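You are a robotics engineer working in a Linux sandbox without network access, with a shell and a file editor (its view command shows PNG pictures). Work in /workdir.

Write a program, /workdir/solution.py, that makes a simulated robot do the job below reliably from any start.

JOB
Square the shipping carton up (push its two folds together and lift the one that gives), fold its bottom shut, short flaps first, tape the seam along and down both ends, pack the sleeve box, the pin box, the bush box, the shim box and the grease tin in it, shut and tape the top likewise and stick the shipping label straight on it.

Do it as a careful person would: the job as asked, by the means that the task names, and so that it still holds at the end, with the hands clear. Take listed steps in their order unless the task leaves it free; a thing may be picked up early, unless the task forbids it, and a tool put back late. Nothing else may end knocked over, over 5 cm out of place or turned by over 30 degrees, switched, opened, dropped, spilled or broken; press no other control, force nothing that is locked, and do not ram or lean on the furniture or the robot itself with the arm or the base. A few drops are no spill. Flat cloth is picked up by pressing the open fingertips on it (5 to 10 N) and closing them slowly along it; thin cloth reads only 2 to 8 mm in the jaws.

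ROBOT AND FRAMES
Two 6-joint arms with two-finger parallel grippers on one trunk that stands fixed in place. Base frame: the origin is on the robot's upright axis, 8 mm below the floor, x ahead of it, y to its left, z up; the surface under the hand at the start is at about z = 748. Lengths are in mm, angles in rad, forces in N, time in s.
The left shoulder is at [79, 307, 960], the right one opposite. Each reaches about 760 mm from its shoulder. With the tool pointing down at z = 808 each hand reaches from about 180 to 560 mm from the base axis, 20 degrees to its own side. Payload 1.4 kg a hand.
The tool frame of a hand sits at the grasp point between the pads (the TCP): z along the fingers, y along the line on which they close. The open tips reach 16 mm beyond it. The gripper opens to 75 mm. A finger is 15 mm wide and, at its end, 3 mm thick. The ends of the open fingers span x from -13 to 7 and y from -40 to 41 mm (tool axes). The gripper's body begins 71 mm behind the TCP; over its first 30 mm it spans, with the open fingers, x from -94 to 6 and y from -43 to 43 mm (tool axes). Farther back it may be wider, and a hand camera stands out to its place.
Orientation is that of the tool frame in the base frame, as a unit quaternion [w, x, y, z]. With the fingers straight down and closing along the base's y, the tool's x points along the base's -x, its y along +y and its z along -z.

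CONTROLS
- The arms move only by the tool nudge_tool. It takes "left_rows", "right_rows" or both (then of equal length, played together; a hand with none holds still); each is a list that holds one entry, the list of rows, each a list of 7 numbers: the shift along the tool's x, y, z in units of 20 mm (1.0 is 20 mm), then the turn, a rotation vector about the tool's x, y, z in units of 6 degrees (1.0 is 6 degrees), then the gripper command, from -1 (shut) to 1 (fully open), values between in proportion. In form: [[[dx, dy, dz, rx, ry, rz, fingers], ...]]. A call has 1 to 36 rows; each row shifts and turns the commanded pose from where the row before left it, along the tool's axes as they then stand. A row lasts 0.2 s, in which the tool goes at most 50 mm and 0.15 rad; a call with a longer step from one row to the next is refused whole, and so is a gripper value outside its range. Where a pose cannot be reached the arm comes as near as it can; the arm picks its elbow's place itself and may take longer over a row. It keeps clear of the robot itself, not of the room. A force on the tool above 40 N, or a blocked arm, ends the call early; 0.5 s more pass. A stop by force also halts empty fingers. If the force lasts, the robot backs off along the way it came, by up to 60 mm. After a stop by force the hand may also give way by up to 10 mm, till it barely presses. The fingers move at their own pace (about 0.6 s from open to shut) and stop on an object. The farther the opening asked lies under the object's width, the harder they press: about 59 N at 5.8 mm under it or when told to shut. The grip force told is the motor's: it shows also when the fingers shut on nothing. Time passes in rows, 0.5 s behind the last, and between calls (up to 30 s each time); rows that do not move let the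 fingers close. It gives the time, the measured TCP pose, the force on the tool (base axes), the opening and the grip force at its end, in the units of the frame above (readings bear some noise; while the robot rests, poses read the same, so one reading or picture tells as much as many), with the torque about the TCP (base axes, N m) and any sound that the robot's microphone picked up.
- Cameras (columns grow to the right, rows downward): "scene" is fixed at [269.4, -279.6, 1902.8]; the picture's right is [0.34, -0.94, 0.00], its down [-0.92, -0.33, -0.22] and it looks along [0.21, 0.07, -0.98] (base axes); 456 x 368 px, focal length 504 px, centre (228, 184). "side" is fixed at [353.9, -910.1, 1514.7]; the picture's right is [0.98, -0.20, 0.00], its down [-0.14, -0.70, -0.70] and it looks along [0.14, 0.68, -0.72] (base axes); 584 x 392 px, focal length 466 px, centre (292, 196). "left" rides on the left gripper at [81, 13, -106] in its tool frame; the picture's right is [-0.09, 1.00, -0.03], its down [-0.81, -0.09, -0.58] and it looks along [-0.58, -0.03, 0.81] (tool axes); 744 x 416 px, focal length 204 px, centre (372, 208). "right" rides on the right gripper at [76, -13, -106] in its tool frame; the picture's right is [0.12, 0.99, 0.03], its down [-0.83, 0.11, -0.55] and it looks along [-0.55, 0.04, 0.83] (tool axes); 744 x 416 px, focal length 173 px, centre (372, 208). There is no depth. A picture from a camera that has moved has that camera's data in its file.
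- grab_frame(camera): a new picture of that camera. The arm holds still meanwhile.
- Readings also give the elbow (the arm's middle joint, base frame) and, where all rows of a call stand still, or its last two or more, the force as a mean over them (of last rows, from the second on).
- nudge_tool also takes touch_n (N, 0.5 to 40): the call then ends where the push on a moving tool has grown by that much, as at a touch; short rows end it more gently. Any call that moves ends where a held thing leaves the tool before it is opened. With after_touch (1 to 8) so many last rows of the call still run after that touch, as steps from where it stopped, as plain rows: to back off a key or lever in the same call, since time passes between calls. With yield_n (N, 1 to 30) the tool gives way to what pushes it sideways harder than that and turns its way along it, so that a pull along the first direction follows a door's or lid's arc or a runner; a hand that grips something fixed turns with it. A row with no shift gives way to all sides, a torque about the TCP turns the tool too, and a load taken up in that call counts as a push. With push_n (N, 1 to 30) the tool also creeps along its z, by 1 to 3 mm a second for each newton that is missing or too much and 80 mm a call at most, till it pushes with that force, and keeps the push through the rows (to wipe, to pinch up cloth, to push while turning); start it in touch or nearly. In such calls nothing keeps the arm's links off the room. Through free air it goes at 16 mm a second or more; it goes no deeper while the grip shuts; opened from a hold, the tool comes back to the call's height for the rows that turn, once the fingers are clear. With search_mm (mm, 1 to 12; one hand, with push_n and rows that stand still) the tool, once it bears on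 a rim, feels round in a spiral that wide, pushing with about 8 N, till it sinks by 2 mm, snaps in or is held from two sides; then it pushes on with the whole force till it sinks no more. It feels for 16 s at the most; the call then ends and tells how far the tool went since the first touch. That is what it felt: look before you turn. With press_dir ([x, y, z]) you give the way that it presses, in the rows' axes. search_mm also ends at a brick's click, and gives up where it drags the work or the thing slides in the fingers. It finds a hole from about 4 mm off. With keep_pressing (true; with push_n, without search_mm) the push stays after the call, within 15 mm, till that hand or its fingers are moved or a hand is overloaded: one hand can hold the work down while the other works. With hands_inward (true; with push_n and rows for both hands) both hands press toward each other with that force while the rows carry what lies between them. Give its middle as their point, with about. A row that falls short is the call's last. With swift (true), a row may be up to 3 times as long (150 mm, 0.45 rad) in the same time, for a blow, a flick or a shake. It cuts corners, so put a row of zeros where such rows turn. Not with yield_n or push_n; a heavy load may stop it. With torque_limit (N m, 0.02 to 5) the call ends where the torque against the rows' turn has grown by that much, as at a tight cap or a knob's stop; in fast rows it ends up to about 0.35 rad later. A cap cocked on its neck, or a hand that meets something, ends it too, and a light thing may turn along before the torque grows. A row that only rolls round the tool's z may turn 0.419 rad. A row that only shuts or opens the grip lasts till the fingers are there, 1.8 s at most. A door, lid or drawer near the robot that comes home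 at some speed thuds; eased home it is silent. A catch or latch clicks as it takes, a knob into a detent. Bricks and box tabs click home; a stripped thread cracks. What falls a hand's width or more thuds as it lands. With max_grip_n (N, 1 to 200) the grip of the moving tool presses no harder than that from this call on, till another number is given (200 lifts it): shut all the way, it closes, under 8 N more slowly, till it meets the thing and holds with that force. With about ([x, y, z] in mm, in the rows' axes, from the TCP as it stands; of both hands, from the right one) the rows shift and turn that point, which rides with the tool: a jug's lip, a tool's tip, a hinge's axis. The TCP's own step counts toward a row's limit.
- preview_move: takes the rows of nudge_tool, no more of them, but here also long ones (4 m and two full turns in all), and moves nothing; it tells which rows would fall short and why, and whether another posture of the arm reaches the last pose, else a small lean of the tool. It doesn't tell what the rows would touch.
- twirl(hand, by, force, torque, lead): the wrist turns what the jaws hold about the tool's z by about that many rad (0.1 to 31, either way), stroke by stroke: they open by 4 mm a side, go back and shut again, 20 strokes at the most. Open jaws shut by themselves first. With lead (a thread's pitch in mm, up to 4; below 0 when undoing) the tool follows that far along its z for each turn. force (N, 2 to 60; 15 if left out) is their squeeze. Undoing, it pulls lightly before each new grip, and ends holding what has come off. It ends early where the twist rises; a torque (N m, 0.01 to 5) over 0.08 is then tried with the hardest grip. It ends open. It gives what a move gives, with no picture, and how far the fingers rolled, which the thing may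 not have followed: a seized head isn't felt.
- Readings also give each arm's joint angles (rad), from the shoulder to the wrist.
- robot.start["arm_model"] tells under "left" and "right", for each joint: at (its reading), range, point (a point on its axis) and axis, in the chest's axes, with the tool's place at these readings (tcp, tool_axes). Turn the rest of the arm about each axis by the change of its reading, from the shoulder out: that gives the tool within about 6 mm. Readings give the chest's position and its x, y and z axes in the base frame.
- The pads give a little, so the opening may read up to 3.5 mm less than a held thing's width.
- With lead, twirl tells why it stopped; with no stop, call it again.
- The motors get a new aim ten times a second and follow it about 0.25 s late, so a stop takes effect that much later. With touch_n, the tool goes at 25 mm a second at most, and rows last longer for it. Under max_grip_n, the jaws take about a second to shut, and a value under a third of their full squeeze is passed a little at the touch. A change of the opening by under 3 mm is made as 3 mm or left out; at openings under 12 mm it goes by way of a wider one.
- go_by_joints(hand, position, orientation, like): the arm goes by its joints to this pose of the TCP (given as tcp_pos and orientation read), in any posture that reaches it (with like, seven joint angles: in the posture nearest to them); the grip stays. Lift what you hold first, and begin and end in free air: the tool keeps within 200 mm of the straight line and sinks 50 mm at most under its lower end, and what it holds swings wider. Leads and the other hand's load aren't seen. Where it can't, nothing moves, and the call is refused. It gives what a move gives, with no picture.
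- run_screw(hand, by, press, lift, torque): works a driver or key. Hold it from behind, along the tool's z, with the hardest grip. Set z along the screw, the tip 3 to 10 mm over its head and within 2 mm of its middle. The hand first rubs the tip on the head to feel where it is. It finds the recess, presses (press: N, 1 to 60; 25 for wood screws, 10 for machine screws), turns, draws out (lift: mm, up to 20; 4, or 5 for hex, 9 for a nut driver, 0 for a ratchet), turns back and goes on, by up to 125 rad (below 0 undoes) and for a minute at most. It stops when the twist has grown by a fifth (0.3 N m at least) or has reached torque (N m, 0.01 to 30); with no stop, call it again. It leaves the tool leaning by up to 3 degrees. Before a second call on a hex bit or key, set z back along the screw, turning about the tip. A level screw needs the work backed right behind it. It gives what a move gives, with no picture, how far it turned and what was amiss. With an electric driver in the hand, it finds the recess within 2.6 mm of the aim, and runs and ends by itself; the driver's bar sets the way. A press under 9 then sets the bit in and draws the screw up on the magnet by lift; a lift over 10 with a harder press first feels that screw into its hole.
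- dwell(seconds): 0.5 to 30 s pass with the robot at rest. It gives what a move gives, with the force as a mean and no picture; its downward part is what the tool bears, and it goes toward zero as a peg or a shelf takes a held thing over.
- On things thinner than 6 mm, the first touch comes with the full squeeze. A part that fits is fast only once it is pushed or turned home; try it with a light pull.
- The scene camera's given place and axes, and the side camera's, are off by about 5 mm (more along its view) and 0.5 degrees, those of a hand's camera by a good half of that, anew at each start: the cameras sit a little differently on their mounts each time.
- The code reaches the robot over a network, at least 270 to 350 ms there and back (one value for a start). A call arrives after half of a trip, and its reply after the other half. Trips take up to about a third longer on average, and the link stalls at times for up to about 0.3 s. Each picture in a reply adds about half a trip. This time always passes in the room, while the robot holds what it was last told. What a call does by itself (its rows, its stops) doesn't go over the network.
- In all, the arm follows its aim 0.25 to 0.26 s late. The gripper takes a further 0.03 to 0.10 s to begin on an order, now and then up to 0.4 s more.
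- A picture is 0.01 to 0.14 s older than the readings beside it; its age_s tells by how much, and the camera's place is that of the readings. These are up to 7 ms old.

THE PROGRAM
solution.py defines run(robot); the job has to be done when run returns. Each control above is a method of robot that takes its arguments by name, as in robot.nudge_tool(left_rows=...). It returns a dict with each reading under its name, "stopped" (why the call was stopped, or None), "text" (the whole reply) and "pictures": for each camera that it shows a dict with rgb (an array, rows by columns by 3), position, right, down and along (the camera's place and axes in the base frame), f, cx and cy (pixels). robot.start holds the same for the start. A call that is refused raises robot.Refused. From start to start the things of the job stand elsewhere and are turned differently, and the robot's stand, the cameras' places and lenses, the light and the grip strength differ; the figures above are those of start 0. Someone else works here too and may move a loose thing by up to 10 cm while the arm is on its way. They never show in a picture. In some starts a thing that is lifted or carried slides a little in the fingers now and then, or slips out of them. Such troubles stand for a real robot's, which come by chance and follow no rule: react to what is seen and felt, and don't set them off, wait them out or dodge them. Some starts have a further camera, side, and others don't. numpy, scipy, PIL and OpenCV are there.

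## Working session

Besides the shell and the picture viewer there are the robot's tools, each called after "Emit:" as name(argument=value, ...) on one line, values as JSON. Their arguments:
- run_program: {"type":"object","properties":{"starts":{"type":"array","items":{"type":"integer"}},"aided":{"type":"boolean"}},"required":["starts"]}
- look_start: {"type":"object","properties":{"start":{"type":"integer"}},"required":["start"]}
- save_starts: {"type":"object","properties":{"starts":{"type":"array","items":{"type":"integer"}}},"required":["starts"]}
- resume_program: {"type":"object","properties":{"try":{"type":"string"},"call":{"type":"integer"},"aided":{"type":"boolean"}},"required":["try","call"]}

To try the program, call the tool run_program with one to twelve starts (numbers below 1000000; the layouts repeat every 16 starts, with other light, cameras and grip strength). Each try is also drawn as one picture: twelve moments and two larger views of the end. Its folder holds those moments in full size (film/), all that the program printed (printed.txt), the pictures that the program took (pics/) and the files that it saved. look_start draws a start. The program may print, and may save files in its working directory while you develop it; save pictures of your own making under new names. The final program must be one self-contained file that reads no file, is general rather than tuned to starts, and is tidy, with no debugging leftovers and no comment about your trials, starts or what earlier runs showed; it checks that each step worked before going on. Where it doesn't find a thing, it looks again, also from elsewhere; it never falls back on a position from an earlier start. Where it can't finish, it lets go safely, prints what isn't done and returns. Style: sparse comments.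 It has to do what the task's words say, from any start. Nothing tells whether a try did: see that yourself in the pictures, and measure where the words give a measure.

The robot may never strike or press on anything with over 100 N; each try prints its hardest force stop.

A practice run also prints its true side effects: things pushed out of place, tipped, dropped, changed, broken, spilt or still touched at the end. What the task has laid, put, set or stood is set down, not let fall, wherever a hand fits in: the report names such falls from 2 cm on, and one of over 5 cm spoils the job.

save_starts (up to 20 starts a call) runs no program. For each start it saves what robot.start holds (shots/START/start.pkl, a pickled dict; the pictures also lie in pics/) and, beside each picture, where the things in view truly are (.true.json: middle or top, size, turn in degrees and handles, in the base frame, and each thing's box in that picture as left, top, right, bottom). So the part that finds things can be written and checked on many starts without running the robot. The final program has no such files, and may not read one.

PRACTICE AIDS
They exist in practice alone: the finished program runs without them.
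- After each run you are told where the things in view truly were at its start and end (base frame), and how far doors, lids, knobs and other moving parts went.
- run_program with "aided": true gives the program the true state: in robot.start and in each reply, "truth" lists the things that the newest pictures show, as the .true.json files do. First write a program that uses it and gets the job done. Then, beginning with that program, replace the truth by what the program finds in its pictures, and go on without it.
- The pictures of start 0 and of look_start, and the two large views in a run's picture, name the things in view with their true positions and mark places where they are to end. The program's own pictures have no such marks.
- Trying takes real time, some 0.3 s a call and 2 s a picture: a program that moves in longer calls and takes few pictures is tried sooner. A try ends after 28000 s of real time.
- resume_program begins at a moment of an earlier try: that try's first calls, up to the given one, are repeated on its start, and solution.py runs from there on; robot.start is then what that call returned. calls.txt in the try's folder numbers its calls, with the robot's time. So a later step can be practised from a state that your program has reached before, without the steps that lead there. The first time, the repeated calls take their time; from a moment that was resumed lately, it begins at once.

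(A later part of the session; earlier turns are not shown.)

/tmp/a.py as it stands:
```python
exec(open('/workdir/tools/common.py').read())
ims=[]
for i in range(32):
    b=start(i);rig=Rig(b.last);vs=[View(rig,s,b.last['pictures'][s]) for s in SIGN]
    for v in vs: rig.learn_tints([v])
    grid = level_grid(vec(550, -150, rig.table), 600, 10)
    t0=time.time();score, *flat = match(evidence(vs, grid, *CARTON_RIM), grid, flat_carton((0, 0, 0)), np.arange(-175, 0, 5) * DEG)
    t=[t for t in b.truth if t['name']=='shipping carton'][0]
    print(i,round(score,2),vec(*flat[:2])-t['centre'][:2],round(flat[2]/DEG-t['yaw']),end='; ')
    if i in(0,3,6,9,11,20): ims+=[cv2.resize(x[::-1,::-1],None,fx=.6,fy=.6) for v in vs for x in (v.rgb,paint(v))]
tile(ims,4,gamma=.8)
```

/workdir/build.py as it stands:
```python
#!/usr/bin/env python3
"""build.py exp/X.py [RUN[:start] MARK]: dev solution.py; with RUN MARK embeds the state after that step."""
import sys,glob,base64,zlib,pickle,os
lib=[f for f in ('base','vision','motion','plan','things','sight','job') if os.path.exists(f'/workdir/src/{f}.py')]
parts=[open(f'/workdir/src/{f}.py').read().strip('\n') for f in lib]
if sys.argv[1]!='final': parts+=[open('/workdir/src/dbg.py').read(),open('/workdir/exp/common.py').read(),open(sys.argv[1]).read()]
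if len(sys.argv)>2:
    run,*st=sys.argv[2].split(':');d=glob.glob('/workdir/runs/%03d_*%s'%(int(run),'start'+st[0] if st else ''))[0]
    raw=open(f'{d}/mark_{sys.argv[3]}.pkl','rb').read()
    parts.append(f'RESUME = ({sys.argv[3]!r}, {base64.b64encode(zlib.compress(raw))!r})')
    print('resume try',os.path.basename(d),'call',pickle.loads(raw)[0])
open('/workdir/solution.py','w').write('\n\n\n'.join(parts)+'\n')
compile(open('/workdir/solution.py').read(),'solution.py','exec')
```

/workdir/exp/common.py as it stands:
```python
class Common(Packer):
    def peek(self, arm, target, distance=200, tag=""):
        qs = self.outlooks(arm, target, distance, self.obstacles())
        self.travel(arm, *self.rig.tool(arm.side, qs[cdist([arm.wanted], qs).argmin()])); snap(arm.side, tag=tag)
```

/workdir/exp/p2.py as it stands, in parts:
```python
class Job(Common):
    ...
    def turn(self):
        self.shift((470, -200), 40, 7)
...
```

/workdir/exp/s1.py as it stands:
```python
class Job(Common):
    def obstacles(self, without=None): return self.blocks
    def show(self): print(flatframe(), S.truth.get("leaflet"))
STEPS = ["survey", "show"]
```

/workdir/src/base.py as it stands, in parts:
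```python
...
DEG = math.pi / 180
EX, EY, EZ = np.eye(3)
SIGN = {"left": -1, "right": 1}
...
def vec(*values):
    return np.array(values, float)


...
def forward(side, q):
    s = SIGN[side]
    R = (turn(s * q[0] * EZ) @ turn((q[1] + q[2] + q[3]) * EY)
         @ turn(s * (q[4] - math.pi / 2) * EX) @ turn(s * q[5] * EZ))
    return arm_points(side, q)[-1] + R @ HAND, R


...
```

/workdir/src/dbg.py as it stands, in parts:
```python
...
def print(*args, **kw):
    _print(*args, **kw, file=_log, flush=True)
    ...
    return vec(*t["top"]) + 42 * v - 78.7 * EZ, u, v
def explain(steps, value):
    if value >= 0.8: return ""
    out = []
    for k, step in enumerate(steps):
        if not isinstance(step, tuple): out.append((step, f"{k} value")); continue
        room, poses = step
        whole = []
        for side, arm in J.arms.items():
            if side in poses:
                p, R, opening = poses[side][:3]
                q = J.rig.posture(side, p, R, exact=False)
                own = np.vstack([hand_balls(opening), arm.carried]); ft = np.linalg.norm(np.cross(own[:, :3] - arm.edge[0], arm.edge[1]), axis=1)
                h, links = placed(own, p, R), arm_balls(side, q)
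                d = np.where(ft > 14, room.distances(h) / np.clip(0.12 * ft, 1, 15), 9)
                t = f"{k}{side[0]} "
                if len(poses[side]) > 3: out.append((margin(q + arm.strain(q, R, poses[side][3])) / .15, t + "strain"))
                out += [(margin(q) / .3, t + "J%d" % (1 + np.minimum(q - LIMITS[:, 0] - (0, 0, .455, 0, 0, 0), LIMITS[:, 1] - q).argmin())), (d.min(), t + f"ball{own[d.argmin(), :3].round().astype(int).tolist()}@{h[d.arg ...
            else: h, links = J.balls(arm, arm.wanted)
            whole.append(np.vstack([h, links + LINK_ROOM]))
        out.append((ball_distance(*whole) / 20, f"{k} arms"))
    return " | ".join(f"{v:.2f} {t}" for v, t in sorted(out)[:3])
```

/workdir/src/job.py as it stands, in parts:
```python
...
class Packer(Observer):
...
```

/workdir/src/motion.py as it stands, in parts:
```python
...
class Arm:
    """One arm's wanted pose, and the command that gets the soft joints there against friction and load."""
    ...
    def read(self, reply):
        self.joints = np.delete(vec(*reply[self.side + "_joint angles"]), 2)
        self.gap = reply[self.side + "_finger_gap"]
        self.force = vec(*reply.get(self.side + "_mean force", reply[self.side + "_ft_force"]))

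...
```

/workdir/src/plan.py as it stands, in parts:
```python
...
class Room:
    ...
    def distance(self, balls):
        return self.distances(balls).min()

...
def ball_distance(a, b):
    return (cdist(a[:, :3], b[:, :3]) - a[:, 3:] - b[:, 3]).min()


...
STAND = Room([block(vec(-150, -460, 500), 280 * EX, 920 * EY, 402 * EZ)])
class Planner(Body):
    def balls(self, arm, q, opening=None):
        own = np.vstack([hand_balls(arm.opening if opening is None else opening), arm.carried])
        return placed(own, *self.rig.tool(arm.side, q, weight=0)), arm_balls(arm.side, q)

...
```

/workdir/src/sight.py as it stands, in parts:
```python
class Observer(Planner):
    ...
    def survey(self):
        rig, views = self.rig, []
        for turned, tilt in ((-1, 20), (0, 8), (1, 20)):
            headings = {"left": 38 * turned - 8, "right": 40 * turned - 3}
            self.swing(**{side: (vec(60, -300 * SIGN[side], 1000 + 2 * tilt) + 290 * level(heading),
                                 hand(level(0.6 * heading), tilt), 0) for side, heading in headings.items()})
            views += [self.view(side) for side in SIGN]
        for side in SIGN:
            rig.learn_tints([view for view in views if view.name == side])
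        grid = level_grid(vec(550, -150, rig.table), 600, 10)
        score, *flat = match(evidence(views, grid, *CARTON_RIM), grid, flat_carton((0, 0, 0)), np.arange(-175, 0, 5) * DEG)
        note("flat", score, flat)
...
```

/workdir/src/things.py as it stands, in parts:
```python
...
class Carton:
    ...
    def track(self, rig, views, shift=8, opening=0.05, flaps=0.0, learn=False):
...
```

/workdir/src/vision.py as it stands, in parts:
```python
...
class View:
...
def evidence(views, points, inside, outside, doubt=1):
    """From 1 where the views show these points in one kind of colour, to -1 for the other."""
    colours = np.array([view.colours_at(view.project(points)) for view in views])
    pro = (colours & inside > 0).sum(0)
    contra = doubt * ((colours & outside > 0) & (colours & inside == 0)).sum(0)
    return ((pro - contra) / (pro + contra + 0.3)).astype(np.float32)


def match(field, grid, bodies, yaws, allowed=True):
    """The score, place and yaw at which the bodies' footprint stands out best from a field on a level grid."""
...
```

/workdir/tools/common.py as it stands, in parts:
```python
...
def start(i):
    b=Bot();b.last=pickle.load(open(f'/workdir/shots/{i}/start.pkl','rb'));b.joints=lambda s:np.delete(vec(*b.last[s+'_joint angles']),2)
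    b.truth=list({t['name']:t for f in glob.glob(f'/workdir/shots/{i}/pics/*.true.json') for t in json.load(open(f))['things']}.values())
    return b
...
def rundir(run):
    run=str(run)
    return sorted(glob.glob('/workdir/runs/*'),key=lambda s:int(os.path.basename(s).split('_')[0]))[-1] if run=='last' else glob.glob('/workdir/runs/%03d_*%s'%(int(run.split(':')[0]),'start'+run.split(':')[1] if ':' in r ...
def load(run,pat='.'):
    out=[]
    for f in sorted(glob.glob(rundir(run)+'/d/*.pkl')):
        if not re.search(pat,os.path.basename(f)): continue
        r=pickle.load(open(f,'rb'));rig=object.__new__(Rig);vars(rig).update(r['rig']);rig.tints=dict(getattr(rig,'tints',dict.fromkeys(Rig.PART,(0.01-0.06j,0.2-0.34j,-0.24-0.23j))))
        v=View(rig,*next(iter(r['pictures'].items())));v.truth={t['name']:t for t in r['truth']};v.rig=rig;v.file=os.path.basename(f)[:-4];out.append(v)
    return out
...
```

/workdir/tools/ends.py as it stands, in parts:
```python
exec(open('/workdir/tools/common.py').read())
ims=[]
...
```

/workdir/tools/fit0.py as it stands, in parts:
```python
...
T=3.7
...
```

View /workdir/v/m.png

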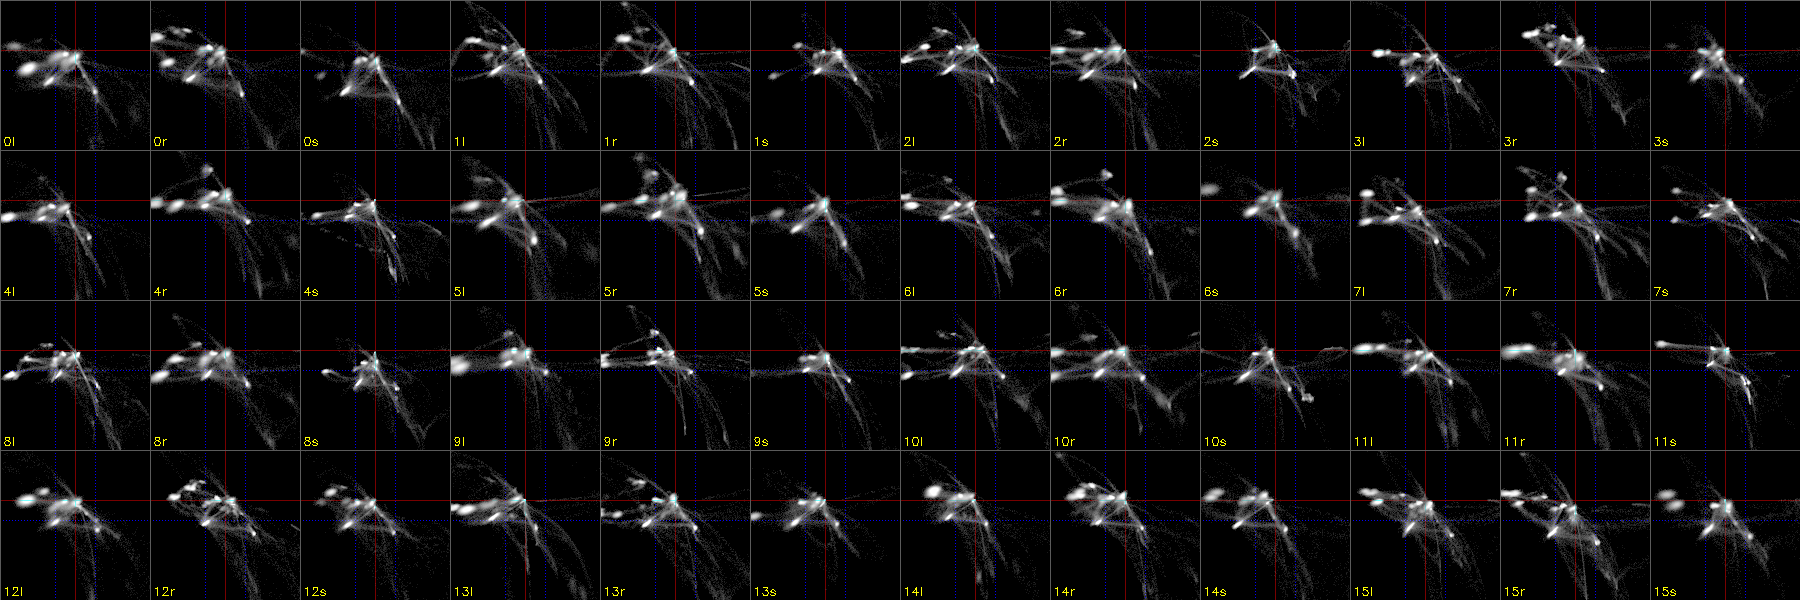

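```bash
cd /workdir && cat >> tools/common.py <<'E'
def true_flat(T):
    t = T["shipping carton inside"];u = turn(t["yaw"] * DEG * EZ) @ EX
    return vec(*t["top"]) + 42 * np.cross(EZ, u) - 78.7 * EZ, t["yaw"]
E
sed -i "s/t=\[t for t in b.truth if t\['name'\]=='shipping carton'\]\[0\]/c,y=true_flat({t['name']:t for t in b.truth});t=dict(centre=c,yaw=y)/" /tmp/a.py; rm v/m.png; python3 /tmp/a.py
```

```text
0 0.45 [-14.9   1.7] 2; 1 0.72 [11.9  5.7] -3; 2 0.57 [-2.2 -1.9] -4; 3 0.54 [36.2 -0.6] -4; 4 0.72 [6.1 7.4] 3; 5 0.7 [-6.8  6.3] 0; 6 0.59 [ 9.6 21.7] -5; 7 0.63 [-10.    1.3] -1; 8 0.49 [ 61.4 -47.1] 10; 9 0.66 [9.2 8.8] 1; 10 0.67 [0.9 1.3] -2; 11 0.64 [27.5 -6.4] -1; 12 0.69 [15.1  2. ] -2; 13 0.64 [20.1 -1.9] 1; 14 0.49 [-28.6  35.7] 9; 15 0.73 [-17.6   1.9] 5; 16 0.47 [-14.9 -18.3] 2; 17 0.72 [11.9 15.7] -3; 18 0.51 [7.8 8.1] -4; 19 0.54 [26.2  9.4] 1; 20 0.63 [16.1  7.4] 3; 21 0.79 [-6.8  6.3] 0; 22 0.58 [19.6 11.7] 5; 23 0.64 [-10.   -8.7] -1; 24 0.53 [-8.6 -7.1] 0; 25 0.53 [-10.8  38.8] 6; 26 0.58 [ 0.9 -8.7] -2; 27 0.64 [  7.5 -16.4] -1; 28 0.66 [5.1 2. ] -2; 29 0.57 [10.1  8.1] 1; 30 0.56 [-18.6   5.7] -1; 31 0.76 [-7.6  1.9] 5; 
```

View /workdir/v/m.png

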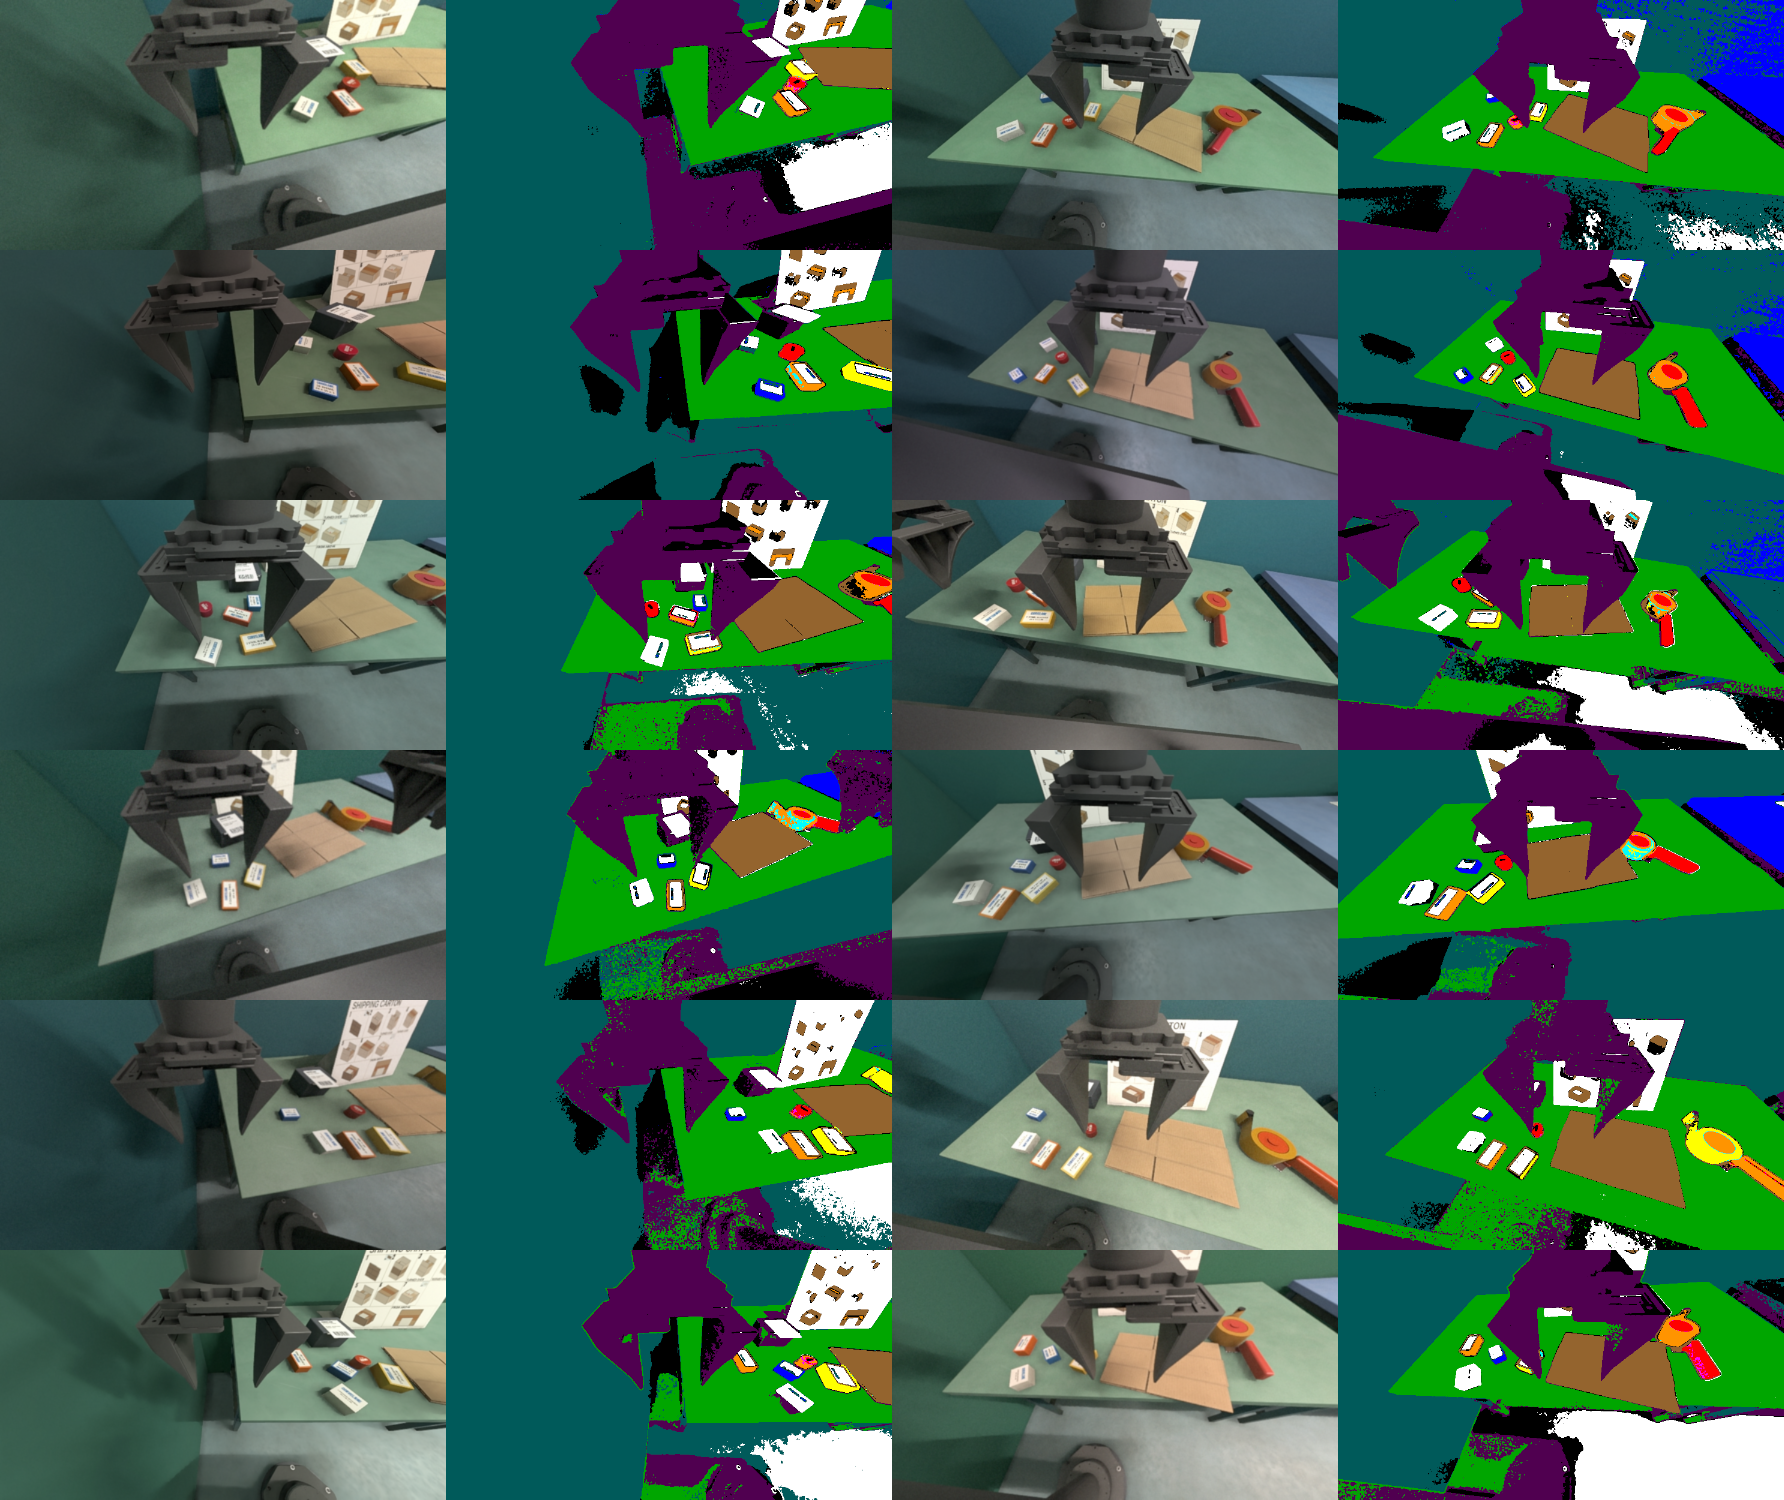

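```bash
cd /workdir && sed -i 's/"left": 38 \* turned - 8, "right": 40 \* turned - 3/"left": 33 * turned - 16, "right": 40 * turned - 3/' src/sight.py
./build.py exp/s1.py && for i in 0 13 14; do ./dry.py $i v | cut -c1-200; done
```

```text
dry 25 calls 89 s
flat 0.5250709 [np.float64(520.0), np.float64(-310.0), np.float64(-1.9198621771937625)]
flat [ 520.  -310.    -1.9] 0.8 740.0
leaflet 0.41709474 990.0 -440.0 -78.0
flat [ 520.  -310.    -1.9] 0.8 740.0
== survey call 52 t 89
(array([ 534.9, -311.7,  747.3]), array([-0.4, -0.9,  0. ]), array([ 0.9, -0.4,  0. ])) None
== show call 52 t 89

== show call 52 t 89
dry 25 calls 95 s
flat 0.74510986 [np.float64(340.0), np.float64(-280.0), np.float64(-1.4835298641951802)]
flat [ 340.  -280.    -1.5] 0.8 740.0
leaflet 0.41890958 760.0 -370.0 -50.0
flat [ 340.  -280.    -1.5] 0.8 740.0
== survey call 52 t 95
(array([ 319.9, -278.1,  731.3]), array([ 0.1, -1. ,  0. ]), array([ 1. ,  0.1, -0. ])) None
== show call 52 t 95

== show call 52 t 95
dry 25 calls 88 s
flat 0.5568646 [np.float64(520.0), np.float64(-100.0), np.float64(-2.2689280275926285)]
flat [ 520.  -100.    -2.3] 0.8 740.0
leaflet 0.47034797 790.0 -270.0 -54.0
flat [ 520.  -100.    -2.3] 0.8 740.0
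== survey call 52 t 88
(array([ 548.6, -135.7,  730.3]), array([-0.8, -0.7,  0. ]), array([ 0.7, -0.8,  0. ])) None
== show call 52 t 88

== show call 52 t 88
```

Emit:
run_program(starts=[13,14,1,0], aided=true)

```text
start 13: the program ran to its end; ended at 34 s after 21 calls; force stops 0; side effects: none; picture: runs/079_start13/film.png
truly, at the start (base frame, mm): shipping carton middle [320.0, -278.0, 733.0], turned -86.0 degrees; sleeve box middle [295.0, 148.0, 745.0], turned 82.0 degrees; shipping carton inside top [278.0, -281.0, 810.0], turned -86.0 degrees; pin box middle [274.0, -9.0, 745.0], turned -126.0 degrees; bush box middle [305.0, -85.0, 747.0], turned -161.0 degrees; shim box middle [399.0, 52.0, 744.0], turned 124.0 degrees; grease tin middle [394.0, 139.0, 745.0], turned -50.0 degrees; shipping label middle [522.0, -1.0, 807.0], turned -99.0 degrees; shipping carton left wall middle [318.0, -243.0, 740.0], turned to 2.0 degrees (shut 90.0, open 0.0); shipping carton left bottom flap middle [236.0, -249.0, 740.0], turned to 0.0 degrees (shut 90.0, open 0.0); shipping carton front bottom flap middle [234.0, -284.0, 733.0], turned to 0.0 degrees (shut 90.0, open 0.0); shipping carton back wall middle [331.0, -428.0, 742.0], turned to 178.0 degrees (shut 90.0, open 0.0); shipping carton back bottom flap middle [244.0, -434.0, 742.0], turned to 0.0 degrees (shut 90.0, open 0.0); shipping carton left top flap middle [400.0, -237.0, 740.0], turned to 0.0 degrees (shut 90.0, open 0.0); shipping carton front top flap middle [407.0, -272.0, 733.0], turned to 0.0 degrees (shut 90.0, open 0.0); shipping carton back top flap middle [417.0, -422.0, 742.0], turned to 0.0 degrees (shut 90.0, open 0.0)
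truly, at the end (base frame, mm): shipping carton middle [320.0, -278.0, 733.0], turned -86.0 degrees; sleeve box middle [295.0, 148.0, 745.0], turned 82.0 degrees; shipping carton inside top [278.0, -281.0, 810.0], turned -86.0 degrees; pin box middle [274.0, -9.0, 745.0], turned -126.0 degrees; bush box middle [305.0, -85.0, 747.0], turned -161.0 degrees; shim box middle [399.0, 52.0, 744.0], turned 124.0 degrees; grease tin middle [394.0, 139.0, 745.0], turned -50.0 degrees; shipping label middle [522.0, -1.0, 807.0], turned -99.0 degrees; shipping carton left bottom flap middle [236.0, -249.0, 740.0], turned to 0.0 degrees (shut 90.0, open 0.0); shipping carton front bottom flap middle [234.0, -284.0, 733.0], turned to 0.0 degrees (shut 90.0, open 0.0); shipping carton left wall middle [318.0, -243.0, 740.0], turned to 2.0 degrees (shut 90.0, open 0.0); shipping carton back bottom flap middle [244.0, -434.0, 742.0], turned to 0.0 degrees (shut 90.0, open 0.0); shipping carton back wall middle [331.0, -428.0, 742.0], turned to 178.0 degrees (shut 90.0, open 0.0); shipping carton left top flap middle [400.0, -237.0, 740.0], turned to 0.0 degrees (shut 90.0, open 0.0); shipping carton front top flap middle [407.0, -272.0, 733.0], turned to 0.0 degrees (shut 90.0, open 0.0); shipping carton back top flap middle [417.0, -422.0, 742.0], turned to 0.0 degrees (shut 90.0, open 0.0)
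truly, parts that move: shipping carton left wall turns from 90 (shut) to 0 (open) degrees: 2 at the start, 2 to 2 on the way, 2 at the end; shipping carton left bottom flap turns from 90 (shut) to 0 (open) degrees: 0 at the start, 0 to 0 on the way, 0 at the end; shipping carton front bottom flap turns from 90 (shut) to 0 (open) degrees: 0 at the start, 0 to 0 on the way, 0 at the end; shipping carton back wall turns from 90 (shut) to 0 (open) degrees: 178 at the start, 178 to 178 on the way, 178 at the end; shipping carton back bottom flap turns from 90 (shut) to 0 (open) degrees: 0 at the start, 0 to 0 on the way, 0 at the end; shipping carton left top flap turns from 90 (shut) to 0 (open) degrees: 0 at the start, 0 to 0 on the way, 0 at the end; shipping carton front top flap turns from 90 (shut) to 0 (open) degrees: 0 at the start, 0 to 0 on the way, 0 at the end; shipping carton back top flap turns from 90 (shut) to 0 (open) degrees: 0 at the start, 0 to 0 on the way, 0 at the end

start 14: the program ran to its end; ended at 115 s after 53 calls; force stops 0; side effects: none; picture: runs/079_start14/film.png
truly, at the start (base frame, mm): sleeve box middle [386.0, 37.0, 746.0], turned 12.0 degrees; shipping carton inside top [521.0, -104.0, 809.0], turned -139.0 degrees; pin box middle [517.0, 218.0, 746.0], turned 42.0 degrees; bush box middle [377.0, -60.0, 748.0], turned -61.0 degrees; shim box middle [374.0, 175.0, 745.0], turned 177.0 degrees; grease tin middle [551.0, 60.0, 745.0], turned -4.0 degrees; shipping label middle [691.0, 65.0, 806.0], turned -81.0 degrees; red tape gun middle [515.0, -566.0, 760.0], turned 58.0 degrees; shipping carton right top flap middle [463.0, -319.0, 735.0], turned to -0.0 degrees (shut 90.0, open 0.0); shipping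 carton right wall middle [409.0, -257.0, 735.0], turned to 2.0 degrees (shut 90.0, open 0.0); shipping carton back top flap middle [492.0, -299.0, 742.0], turned to 0.0 degrees (shut 90.0, open 0.0); shipping carton back wall middle [436.0, -234.0, 742.0], turned to 178.0 degrees (shut 90.0, open 0.0); shipping carton right bottom flap middle [355.0, -195.0, 735.0], turned to -0.0 degrees (shut 90.0, open 0.0); shipping carton back bottom flap middle [379.0, -169.0, 742.0], turned to 0.0 degrees (shut 90.0, open 0.0)
truly, at the end (base frame, mm): sleeve box middle [386.0, 37.0, 746.0], turned 12.0 degrees; shipping carton inside top [521.0, -104.0, 809.0], turned -139.0 degrees; pin box middle [517.0, 218.0, 746.0], turned 42.0 degrees; bush box middle [377.0, -60.0, 748.0], turned -61.0 degrees; shim box middle [374.0, 175.0, 745.0], turned 177.0 degrees; grease tin middle [551.0, 60.0, 745.0], turned -4.0 degrees; shipping label middle [691.0, 65.0, 806.0], turned -81.0 degrees; shipping carton right wall middle [409.0, -257.0, 735.0], turned to 2.0 degrees (shut 90.0, open 0.0); shipping carton right top flap middle [463.0, -319.0, 735.0], turned to -0.0 degrees (shut 90.0, open 0.0); shipping carton right bottom flap middle [355.0, -195.0, 735.0], turned to -0.0 degrees (shut 90.0, open 0.0); shipping carton back wall middle [436.0, -234.0, 742.0], turned to 178.0 degrees (shut 90.0, open 0.0); shipping carton back top flap middle [492.0, -299.0, 742.0], turned to 0.0 degrees (shut 90.0, open 0.0); red tape gun middle [515.0, -566.0, 760.0], turned 58.0 degrees; shipping carton back bottom flap middle [379.0, -169.0, 742.0], turned to 0.0 degrees (shut 90.0, open 0.0)
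truly, parts that move: shipping carton right top flap turns from 90 (shut) to 0 (open) degrees: -0 at the start, -0 to -0 on the way, -0 at the end; shipping carton right wall turns from 90 (shut) to 0 (open) degrees: 2 at the start, 2 to 2 on the way, 2 at the end; shipping carton back top flap turns from 90 (shut) to 0 (open) degrees: 0 at the start, 0 to 0 on the way, 0 at the end; shipping carton back wall turns from 90 (shut) to 0 (open) degrees: 178 at the start, 178 to 178 on the way, 178 at the end; shipping carton right bottom flap turns from 90 (shut) to 0 (open) degrees: -0 at the start, -0 to -0 on the way, -0 at the end; shipping carton back bottom flap turns from 90 (shut) to 0 (open) degrees: 0 at the start, 0 to 0 on the way, 0 at the end; shipping carton front bottom flap turns from 90 (shut) to 0 (open) degrees: 0 at the start, 0 to 0 on the way, 0 at the end; shipping carton left bottom flap turns from 90 (shut) to 0 (open) degrees: 0 at the start, 0 to 0 on the way, 0 at the end

start 1: the program ran to its end; ended at 52 s after 29 calls; force stops 0; side effects: none; picture: runs/079_start1/film.png
truly, at the start (base frame, mm): shipping carton middle [389.0, -196.0, 737.0], turned -102.0 degrees; sleeve box middle [451.0, 171.0, 749.0], turned -138.0 degrees; shipping carton inside top [347.0, -187.0, 814.0], turned -102.0 degrees; pin box middle [298.0, 66.0, 749.0], turned 98.0 degrees; bush box middle [386.0, -1.0, 751.0], turned -170.0 degrees; shim box middle [313.0, 209.0, 748.0], turned -15.0 degrees; grease tin middle [382.0, 96.0, 751.0], turned -1.0 degrees; shipping label middle [517.0, 45.0, 810.0], turned -87.0 degrees; shipping carton back wall middle [358.0, -342.0, 746.0], turned to 178.0 degrees (shut 90.0, open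 0.0); shipping carton left wall middle [396.0, -161.0, 744.0], turned to 2.0 degrees (shut 90.0, open 0.0); shipping carton back top flap middle [443.0, -360.0, 746.0], turned to 0.0 degrees (shut 90.0, open 0.0); shipping carton back bottom flap middle [274.0, -325.0, 746.0], turned to 0.0 degrees (shut 90.0, open 0.0); shipping carton front top flap middle [473.0, -213.0, 737.0], turned to 0.0 degrees (shut 90.0, open 0.0); shipping carton right wall middle [351.0, -377.0, 740.0], turned to 2.0 degrees (shut 90.0, open 0.0); shipping carton front bottom flap middle [304.0, -178.0, 737.0], turned to 0.0 degrees (shut 90.0, open 0.0); shipping carton left top flap middle [477.0, -178.0, 744.0], turned to 0.0 degrees (shut 90.0, open 0.0)
truly, at the end (base frame, mm): shipping carton middle [389.0, -196.0, 737.0], turned -102.0 degrees; sleeve box middle [451.0, 171.0, 749.0], turned -138.0 degrees; shipping carton inside top [347.0, -187.0, 814.0], turned -102.0 degrees; pin box middle [298.0, 66.0, 749.0], turned 98.0 degrees; bush box middle [386.0, -1.0, 751.0], turned -170.0 degrees; shim box middle [313.0, 209.0, 748.0], turned -15.0 degrees; grease tin middle [382.0, 96.0, 751.0], turned -1.0 degrees; shipping label middle [517.0, 45.0, 810.0], turned -87.0 degrees; shipping carton back bottom flap middle [274.0, -325.0, 746.0], turned to 0.0 degrees (shut 90.0, open 0.0); shipping carton right bottom flap middle [271.0, -360.0, 740.0], turned to -0.0 degrees (shut 90.0, open 0.0); shipping carton back wall middle [358.0, -342.0, 746.0], turned to 178.0 degrees (shut 90.0, open 0.0); shipping carton right wall middle [351.0, -377.0, 740.0], turned to 2.0 degrees (shut 90.0, open 0.0); shipping carton front bottom flap middle [304.0, -178.0, 737.0], turned to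 0.0 degrees (shut 90.0, open 0.0); shipping carton left bottom flap middle [315.0, -145.0, 744.0], turned to 0.0 degrees (shut 90.0, open 0.0); shipping carton back top flap middle [443.0, -360.0, 746.0], turned to 0.0 degrees (shut 90.0, open 0.0); shipping carton left wall middle [396.0, -161.0, 744.0], turned to 2.0 degrees (shut 90.0, open 0.0)
truly, parts that move: shipping carton back wall turns from 90 (shut) to 0 (open) degrees: 178 at the start, 178 to 178 on the way, 178 at the end; shipping carton left wall turns from 90 (shut) to 0 (open) degrees: 2 at the start, 2 to 2 on the way, 2 at the end; shipping carton back top flap turns from 90 (shut) to 0 (open) degrees: 0 at the start, 0 to 0 on the way, 0 at the end; shipping carton back bottom flap turns from 90 (shut) to 0 (open) degrees: 0 at the start, 0 to 0 on the way, 0 at the end; shipping carton front top flap turns from 90 (shut) to 0 (open) degrees: 0 at the start, 0 to 0 on the way, 0 at the end; shipping carton right wall turns from 90 (shut) to 0 (open) degrees: 2 at the start, 2 to 2 on the way, 2 at the end; shipping carton front bottom flap turns from 90 (shut) to 0 (open) degrees: 0 at the start, 0 to 0 on the way, 0 at the end; shipping carton left top flap turns from 90 (shut) to 0 (open) degrees: 0 at the start, 0 to 0 on the way, 0 at the end

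start 0: the program ran to its end; ended at 98 s after 52 calls; force stops 0; side effects: none; picture: runs/079_start0/film.png
truly, at the start (base frame, mm): sleeve box middle [539.0, -131.0, 762.0], turned 173.0 degrees; shipping carton inside top [496.0, -296.0, 826.0], turned -112.0 degrees; pin box middle [407.0, 14.0, 762.0], turned -2.0 degrees; bush box middle [411.0, 147.0, 764.0], turned 132.0 degrees; shim box middle [615.0, 108.0, 761.0], turned -66.0 degrees; grease tin middle [473.0, -54.0, 762.0], turned -70.0 degrees; shipping label middle [618.0, -21.0, 823.0], turned -89.0 degrees; shipping carton front bottom flap middle [455.0, -280.0, 749.0], turned to 0.0 degrees (shut 90.0, open 0.0); shipping carton left bottom flap middle [472.0, -249.0, 756.0], turned to 0.0 degrees (shut 90.0, open 0.0); shipping carton back bottom flap middle [400.0, -419.0, 758.0], turned to 0.0 degrees (shut 90.0, open 0.0); shipping carton right bottom flap middle [391.0, -453.0, 752.0], turned to -0.0 degrees (shut 90.0, open 0.0); shipping carton left wall middle [549.0, -279.0, 756.0], turned to 2.0 degrees (shut 90.0, open 0.0); shipping carton back wall middle [480.0, -451.0, 758.0], turned to 178.0 degrees (shut 90.0, open 0.0); shipping carton right wall middle [467.0, -484.0, 752.0], turned to 2.0 degrees (shut 90.0, open 0.0); shipping carton left top flap middle [625.0, -310.0, 756.0], turned to 0.0 degrees (shut 90.0, open 0.0); shipping carton front top flap middle [616.0, -344.0, 749.0], turned to 0.0 degrees (shut 90.0, open 0.0)
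truly, at the end (base frame, mm): sleeve box middle [539.0, -131.0, 762.0], turned 173.0 degrees; shipping carton inside top [496.0, -296.0, 826.0], turned -112.0 degrees; pin box middle [407.0, 14.0, 762.0], turned -2.0 degrees; bush box middle [411.0, 147.0, 764.0], turned 132.0 degrees; shim box middle [615.0, 108.0, 761.0], turned -66.0 degrees; grease tin middle [473.0, -54.0, 762.0], turned -70.0 degrees; shipping label middle [618.0, -21.0, 823.0], turned -89.0 degrees; shipping carton back bottom flap middle [400.0, -419.0, 758.0], turned to 0.0 degrees (shut 90.0, open 0.0); shipping carton right bottom flap middle [391.0, -453.0, 752.0], turned to -0.0 degrees (shut 90.0, open 0.0); shipping carton right wall middle [467.0, -484.0, 752.0], turned to 2.0 degrees (shut 90.0, open 0.0); shipping carton back wall middle [480.0, -451.0, 758.0], turned to 178.0 degrees (shut 90.0, open 0.0); shipping carton front bottom flap middle [455.0, -280.0, 749.0], turned to 0.0 degrees (shut 90.0, open 0.0); shipping carton left bottom flap middle [472.0, -249.0, 756.0], turned to 0.0 degrees (shut 90.0, open 0.0); shipping carton right top flap middle [544.0, -514.0, 752.0], turned to -0.0 degrees (shut 90.0, open 0.0); shipping carton back top flap middle [560.0, -483.0, 758.0], turned to 0.0 degrees (shut 90.0, open 0.0); shipping carton left wall middle [549.0, -279.0, 756.0], turned to 2.0 degrees (shut 90.0, open 0.0)
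truly, parts that move: shipping carton front bottom flap turns from 90 (shut) to 0 (open) degrees: 0 at the start, 0 to 0 on the way, 0 at the end; shipping carton left bottom flap turns from 90 (shut) to 0 (open) degrees: 0 at the start, 0 to 0 on the way, 0 at the end; shipping carton back bottom flap turns from 90 (shut) to 0 (open) degrees: 0 at the start, 0 to 0 on the way, 0 at the end; shipping carton right bottom flap turns from 90 (shut) to 0 (open) degrees: -0 at the start, -0 to -0 on the way, -0 at the end; shipping carton left wall turns from 90 (shut) to 0 (open) degrees: 2 at the start, 2 to 2 on the way, 2 at the end; shipping carton back wall turns from 90 (shut) to 0 (open) degrees: 178 at the start, 178 to 178 on the way, 178 at the end; shipping carton right wall turns from 90 (shut) to 0 (open) degrees: 2 at the start, 2 to 2 on the way, 2 at the end; shipping carton left top flap turns from 90 (shut) to 0 (open) degrees: 0 at the start, 0 to 0 on the way, 0 at the end
```

```bash
cd /workdir; for d in $(ls -d runs/* | tail -4); do echo $d; grep -v "^==" $d/log.txt | sed 's/np.float64//g' | cut -c1-230; done
```

```text
runs/079_start0
flat 0.42048678 [(520.0), (-310.0), (-1.9198621771937625)]
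flat [ 544.6 -296.8   -1.9] 0.800376647834275 740.630498311724
leaflet 0.44972926 800.0 -330.0 -86.0
flat [ 547.6 -299.    -1.9] 0.8005817711700065 745.8503686205705
(array([ 534.9, -311.7,  747.3]), array([-0.4, -0.9,  0. ]), array([ 0.9, -0.4,  0. ])) None
runs/079_start1
flat 0.7431106 [(390.0), (-190.0), (-1.7453292519943295)]
flat [ 381.2 -210.    -1.8] 0.9283154121863799 737.325709663457
leaflet 0.5169315 700.0 -350.0 -90.0
SHORT 28  row 14 (row 14: the arm would meet the robot's body; short by 7.0 mm and 0.122 rad)
Traceback (most recent call last):
  File "solution.py", line 1490, in run
    getattr(J, name)(); mark(name)
    ~~~~~~~~~~~~~~~~^^
  File "solution.py", line 951, in survey
    views.append(self.view_from(arm, picked.pop(cdist([arm.wanted], picked).argmin()), blocks))
                 ~~~~~~~~~~~~~~^^^^^^^^^^^^^^^^^^^^^^^^^^^^^^^^^^^^^^^^^^^^^^^^^^^^^^^^^^^^^^^
  File "solution.py", line 919, in view_from
    self.travel(arm, *self.rig.tool(arm.side, q), blocks=blocks)
    ~~~~~~~~~~~^^^^^^^^^^^^^^^^^^^^^^^^^^^^^^^^^^^^^^^^^^^^^^^^^
  File "solution.py", line 767, in travel
    raise Failure(f"the {arm.side} arm was stopped on its way")
<run_path>.Failure: the right arm was stopped on its way

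runs/079_start13
flat 0.7367589 [(340.0), (-280.0), (-1.4835298641951802)]
flat [ 309.9 -285.2   -1.5] 0.9783889980353635 736.0952253751582
leaflet 0.43911362 690.0 -370.0 -98.0
SHORT 20  row 7 (row 7: the arm would meet the robot's body; short by 3.0 mm and 0.122 rad)
Traceback (most recent call last):
  File "solution.py", line 1490, in run
    getattr(J, name)(); mark(name)
    ~~~~~~~~~~~~~~~~^^
  File "solution.py", line 951, in survey
    views.append(self.view_from(arm, picked.pop(cdist([arm.wanted], picked).argmin()), blocks))
                 ~~~~~~~~~~~~~~^^^^^^^^^^^^^^^^^^^^^^^^^^^^^^^^^^^^^^^^^^^^^^^^^^^^^^^^^^^^^^^
  File "solution.py", line 919, in view_from
    self.travel(arm, *self.rig.tool(arm.side, q), blocks=blocks)
    ~~~~~~~~~~~^^^^^^^^^^^^^^^^^^^^^^^^^^^^^^^^^^^^^^^^^^^^^^^^^
  File "solution.py", line 767, in travel
    raise Failure(f"the {arm.side} arm was stopped on its way")
<run_path>.Failure: the right arm was stopped on its way

runs/079_start14
flat 0.70564336 [(540.0), (-110.0), (-2.356194490192345)]
flat [ 556.4 -131.    -2.4] 0.8841354723707665 735.5649224181135
leaflet 0.4816472 830.0 -270.0 -78.0
flat [ 555.3 -132.1   -2.4] 0.809662775616083 735.8378305605423
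(array([ 548.6, -135.7,  730.3]), array([-0.8, -0.7,  0. ]), array([ 0.7, -0.8,  0. ])) {'name': 'leaflet', 'centre': [841.0, -273.0, 863.0], 'size': [420.0, 193.0, 265.0], 'yaw': -83.0, 'tilt': 0, 'foot_top_z': [731.0, 996.0]}
```

```bash
cd /workdir && tail -2 runs/079_start1/calls.txt | cut -c1-400; tail -1 runs/079_start13/calls.txt | cut -c1-400; grep -h "would meet\|short by" runs/*/text.txt | cut -c1-200 | wc -l; grep -l "robot's body" runs/*/text.txt runs/*/log.txt
```

```text
28 51.0 s nudge_tool
29 52.0 s go_by_joints
21 33.3 s go_by_joints
160
runs/018_start7/text.txt
runs/019_start8/text.txt
runs/079_start1/text.txt
runs/079_start13/text.txt
runs/079_start1/log.txt
runs/079_start13/log.txt
```

```bash
cd /workdir && cat > replay.py <<'E'
#!/usr/bin/env python3
"""Library: offline J with an ideal robot; pictures replayed from a run (in order, per camera)."""
exec(open('/workdir/tools/common.py').read())
exec('def explain'+open('/workdir/src/dbg.py').read().split('def explain')[1])
class Fake:
    class Refused(Exception): pass
    def __init__(s,i,run=None):
        s.start=pickle.load(open(f'/workdir/shots/{i}/start.pkl','rb'));s.r=dict(s.start);s.n=0;s.log=[]
        s.pics=[pickle.load(open(f,'rb'))['pictures'] for f in sorted(glob.glob(rundir(f'{run}:{i}')+'/d/*.pkl'))] if run else []
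    def nudge_tool(s,**k):
        s.r=dict(s.r);s.n+=1
        for side,arm in J.arms.items():
            s.r.update({side+'_finger_gap':arm.opening,side+'_joint angles':list(np.insert(arm.wanted,2,0))})
        s.r['time_s']+=.9+.2*max(len(k.get(side+'_rows',[[]])[0]) for side in SIGN)
        return s.r
    def dwell(s,seconds): return s.r
    def grab_frame(s,camera):
        s.n+=1
        return {'pictures':s.pics.pop([camera in p for p in s.pics].index(True))}
E
cat > /tmp/a.py <<'E'
exec(open('/workdir/replay.py').read())
note=lambda *a:0
step=Arm.step
def rec(arm,*a):
    o=step(arm,*a);track.append((J.robot.n,o[:6]));return o
Arm.step=rec
np.set_printoptions(precision=2)
for i,row in ((1,14),(13,7)):
    J=Packer(Fake(i,79));track=[]
    try: J.survey()
    except ValueError: pass
    T=[q for n,q in track if n==track[-1][0]];print(i,len(T))
    for k in range(max(0,row-4),min(len(T),row+2)):
        q=T[k];h,l=J.balls(J.right,q);print(k+1,q,forward('right',q)[0].round(),round(ball_distance(h,l[[0,1,2,3,4,5,-1]])),round(ball_distance(h,l[7:12])),round(ball_distance(h[-2:],l[7:16])),round(ball_distance(l[12:-1],l[[0,1,2,-1]])),round(STAND.distance(h)),round(STAND.distance(l[7:-1])))
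E
python3 /tmp/a.py
```

```text
1 29
11 [-0.02 -0.86  2.6   0.7   1.46 -0.44] [ 257. -305.  941.] -9 62 129 87 52 186
12 [-0.   -0.86  2.6   0.7   1.47 -0.3 ] [ 256. -297.  940.] -26 62 127 86 50 186
13 [ 0.02 -0.86  2.6   0.7   1.49 -0.16] [ 254. -290.  939.] -40 62 126 86 48 185
14 [ 0.04 -0.86  2.6   0.69  1.51 -0.02] [ 253. -283.  938.] -43 62 126 86 48 185
15 [ 0.06 -0.86  2.6   0.69  1.53  0.12] [ 252. -275.  938.] -44 62 125 85 48 184
16 [ 0.09 -0.86  2.61  0.69  1.55  0.27] [ 252. -268.  938.] -40 62 125 85 48 184
13 25
4 [ 0.92 -0.45  2.39  1.29  2.13  0.82] [ 172. -252.  937.] -2 39 127 118 45 164
5 [ 0.94 -0.44  2.39  1.29  2.13  0.72] [ 172. -255.  937.] -8 39 121 118 46 160
6 [ 0.95 -0.42  2.39  1.29  2.13  0.62] [ 171. -259.  938.] -17 39 115 118 47 157
7 [ 0.97 -0.41  2.39  1.29  2.13  0.51] [ 172. -261.  939.] -26 39 108 117 49 153
8 [ 0.98 -0.4   2.4   1.29  2.13  0.41] [ 173. -264.  941.] -30 39 103 117 51 149
9 [ 1.   -0.38  2.4   1.29  2.13  0.3 ] [ 174. -266.  942.] -27 39 97 117 54 145
```

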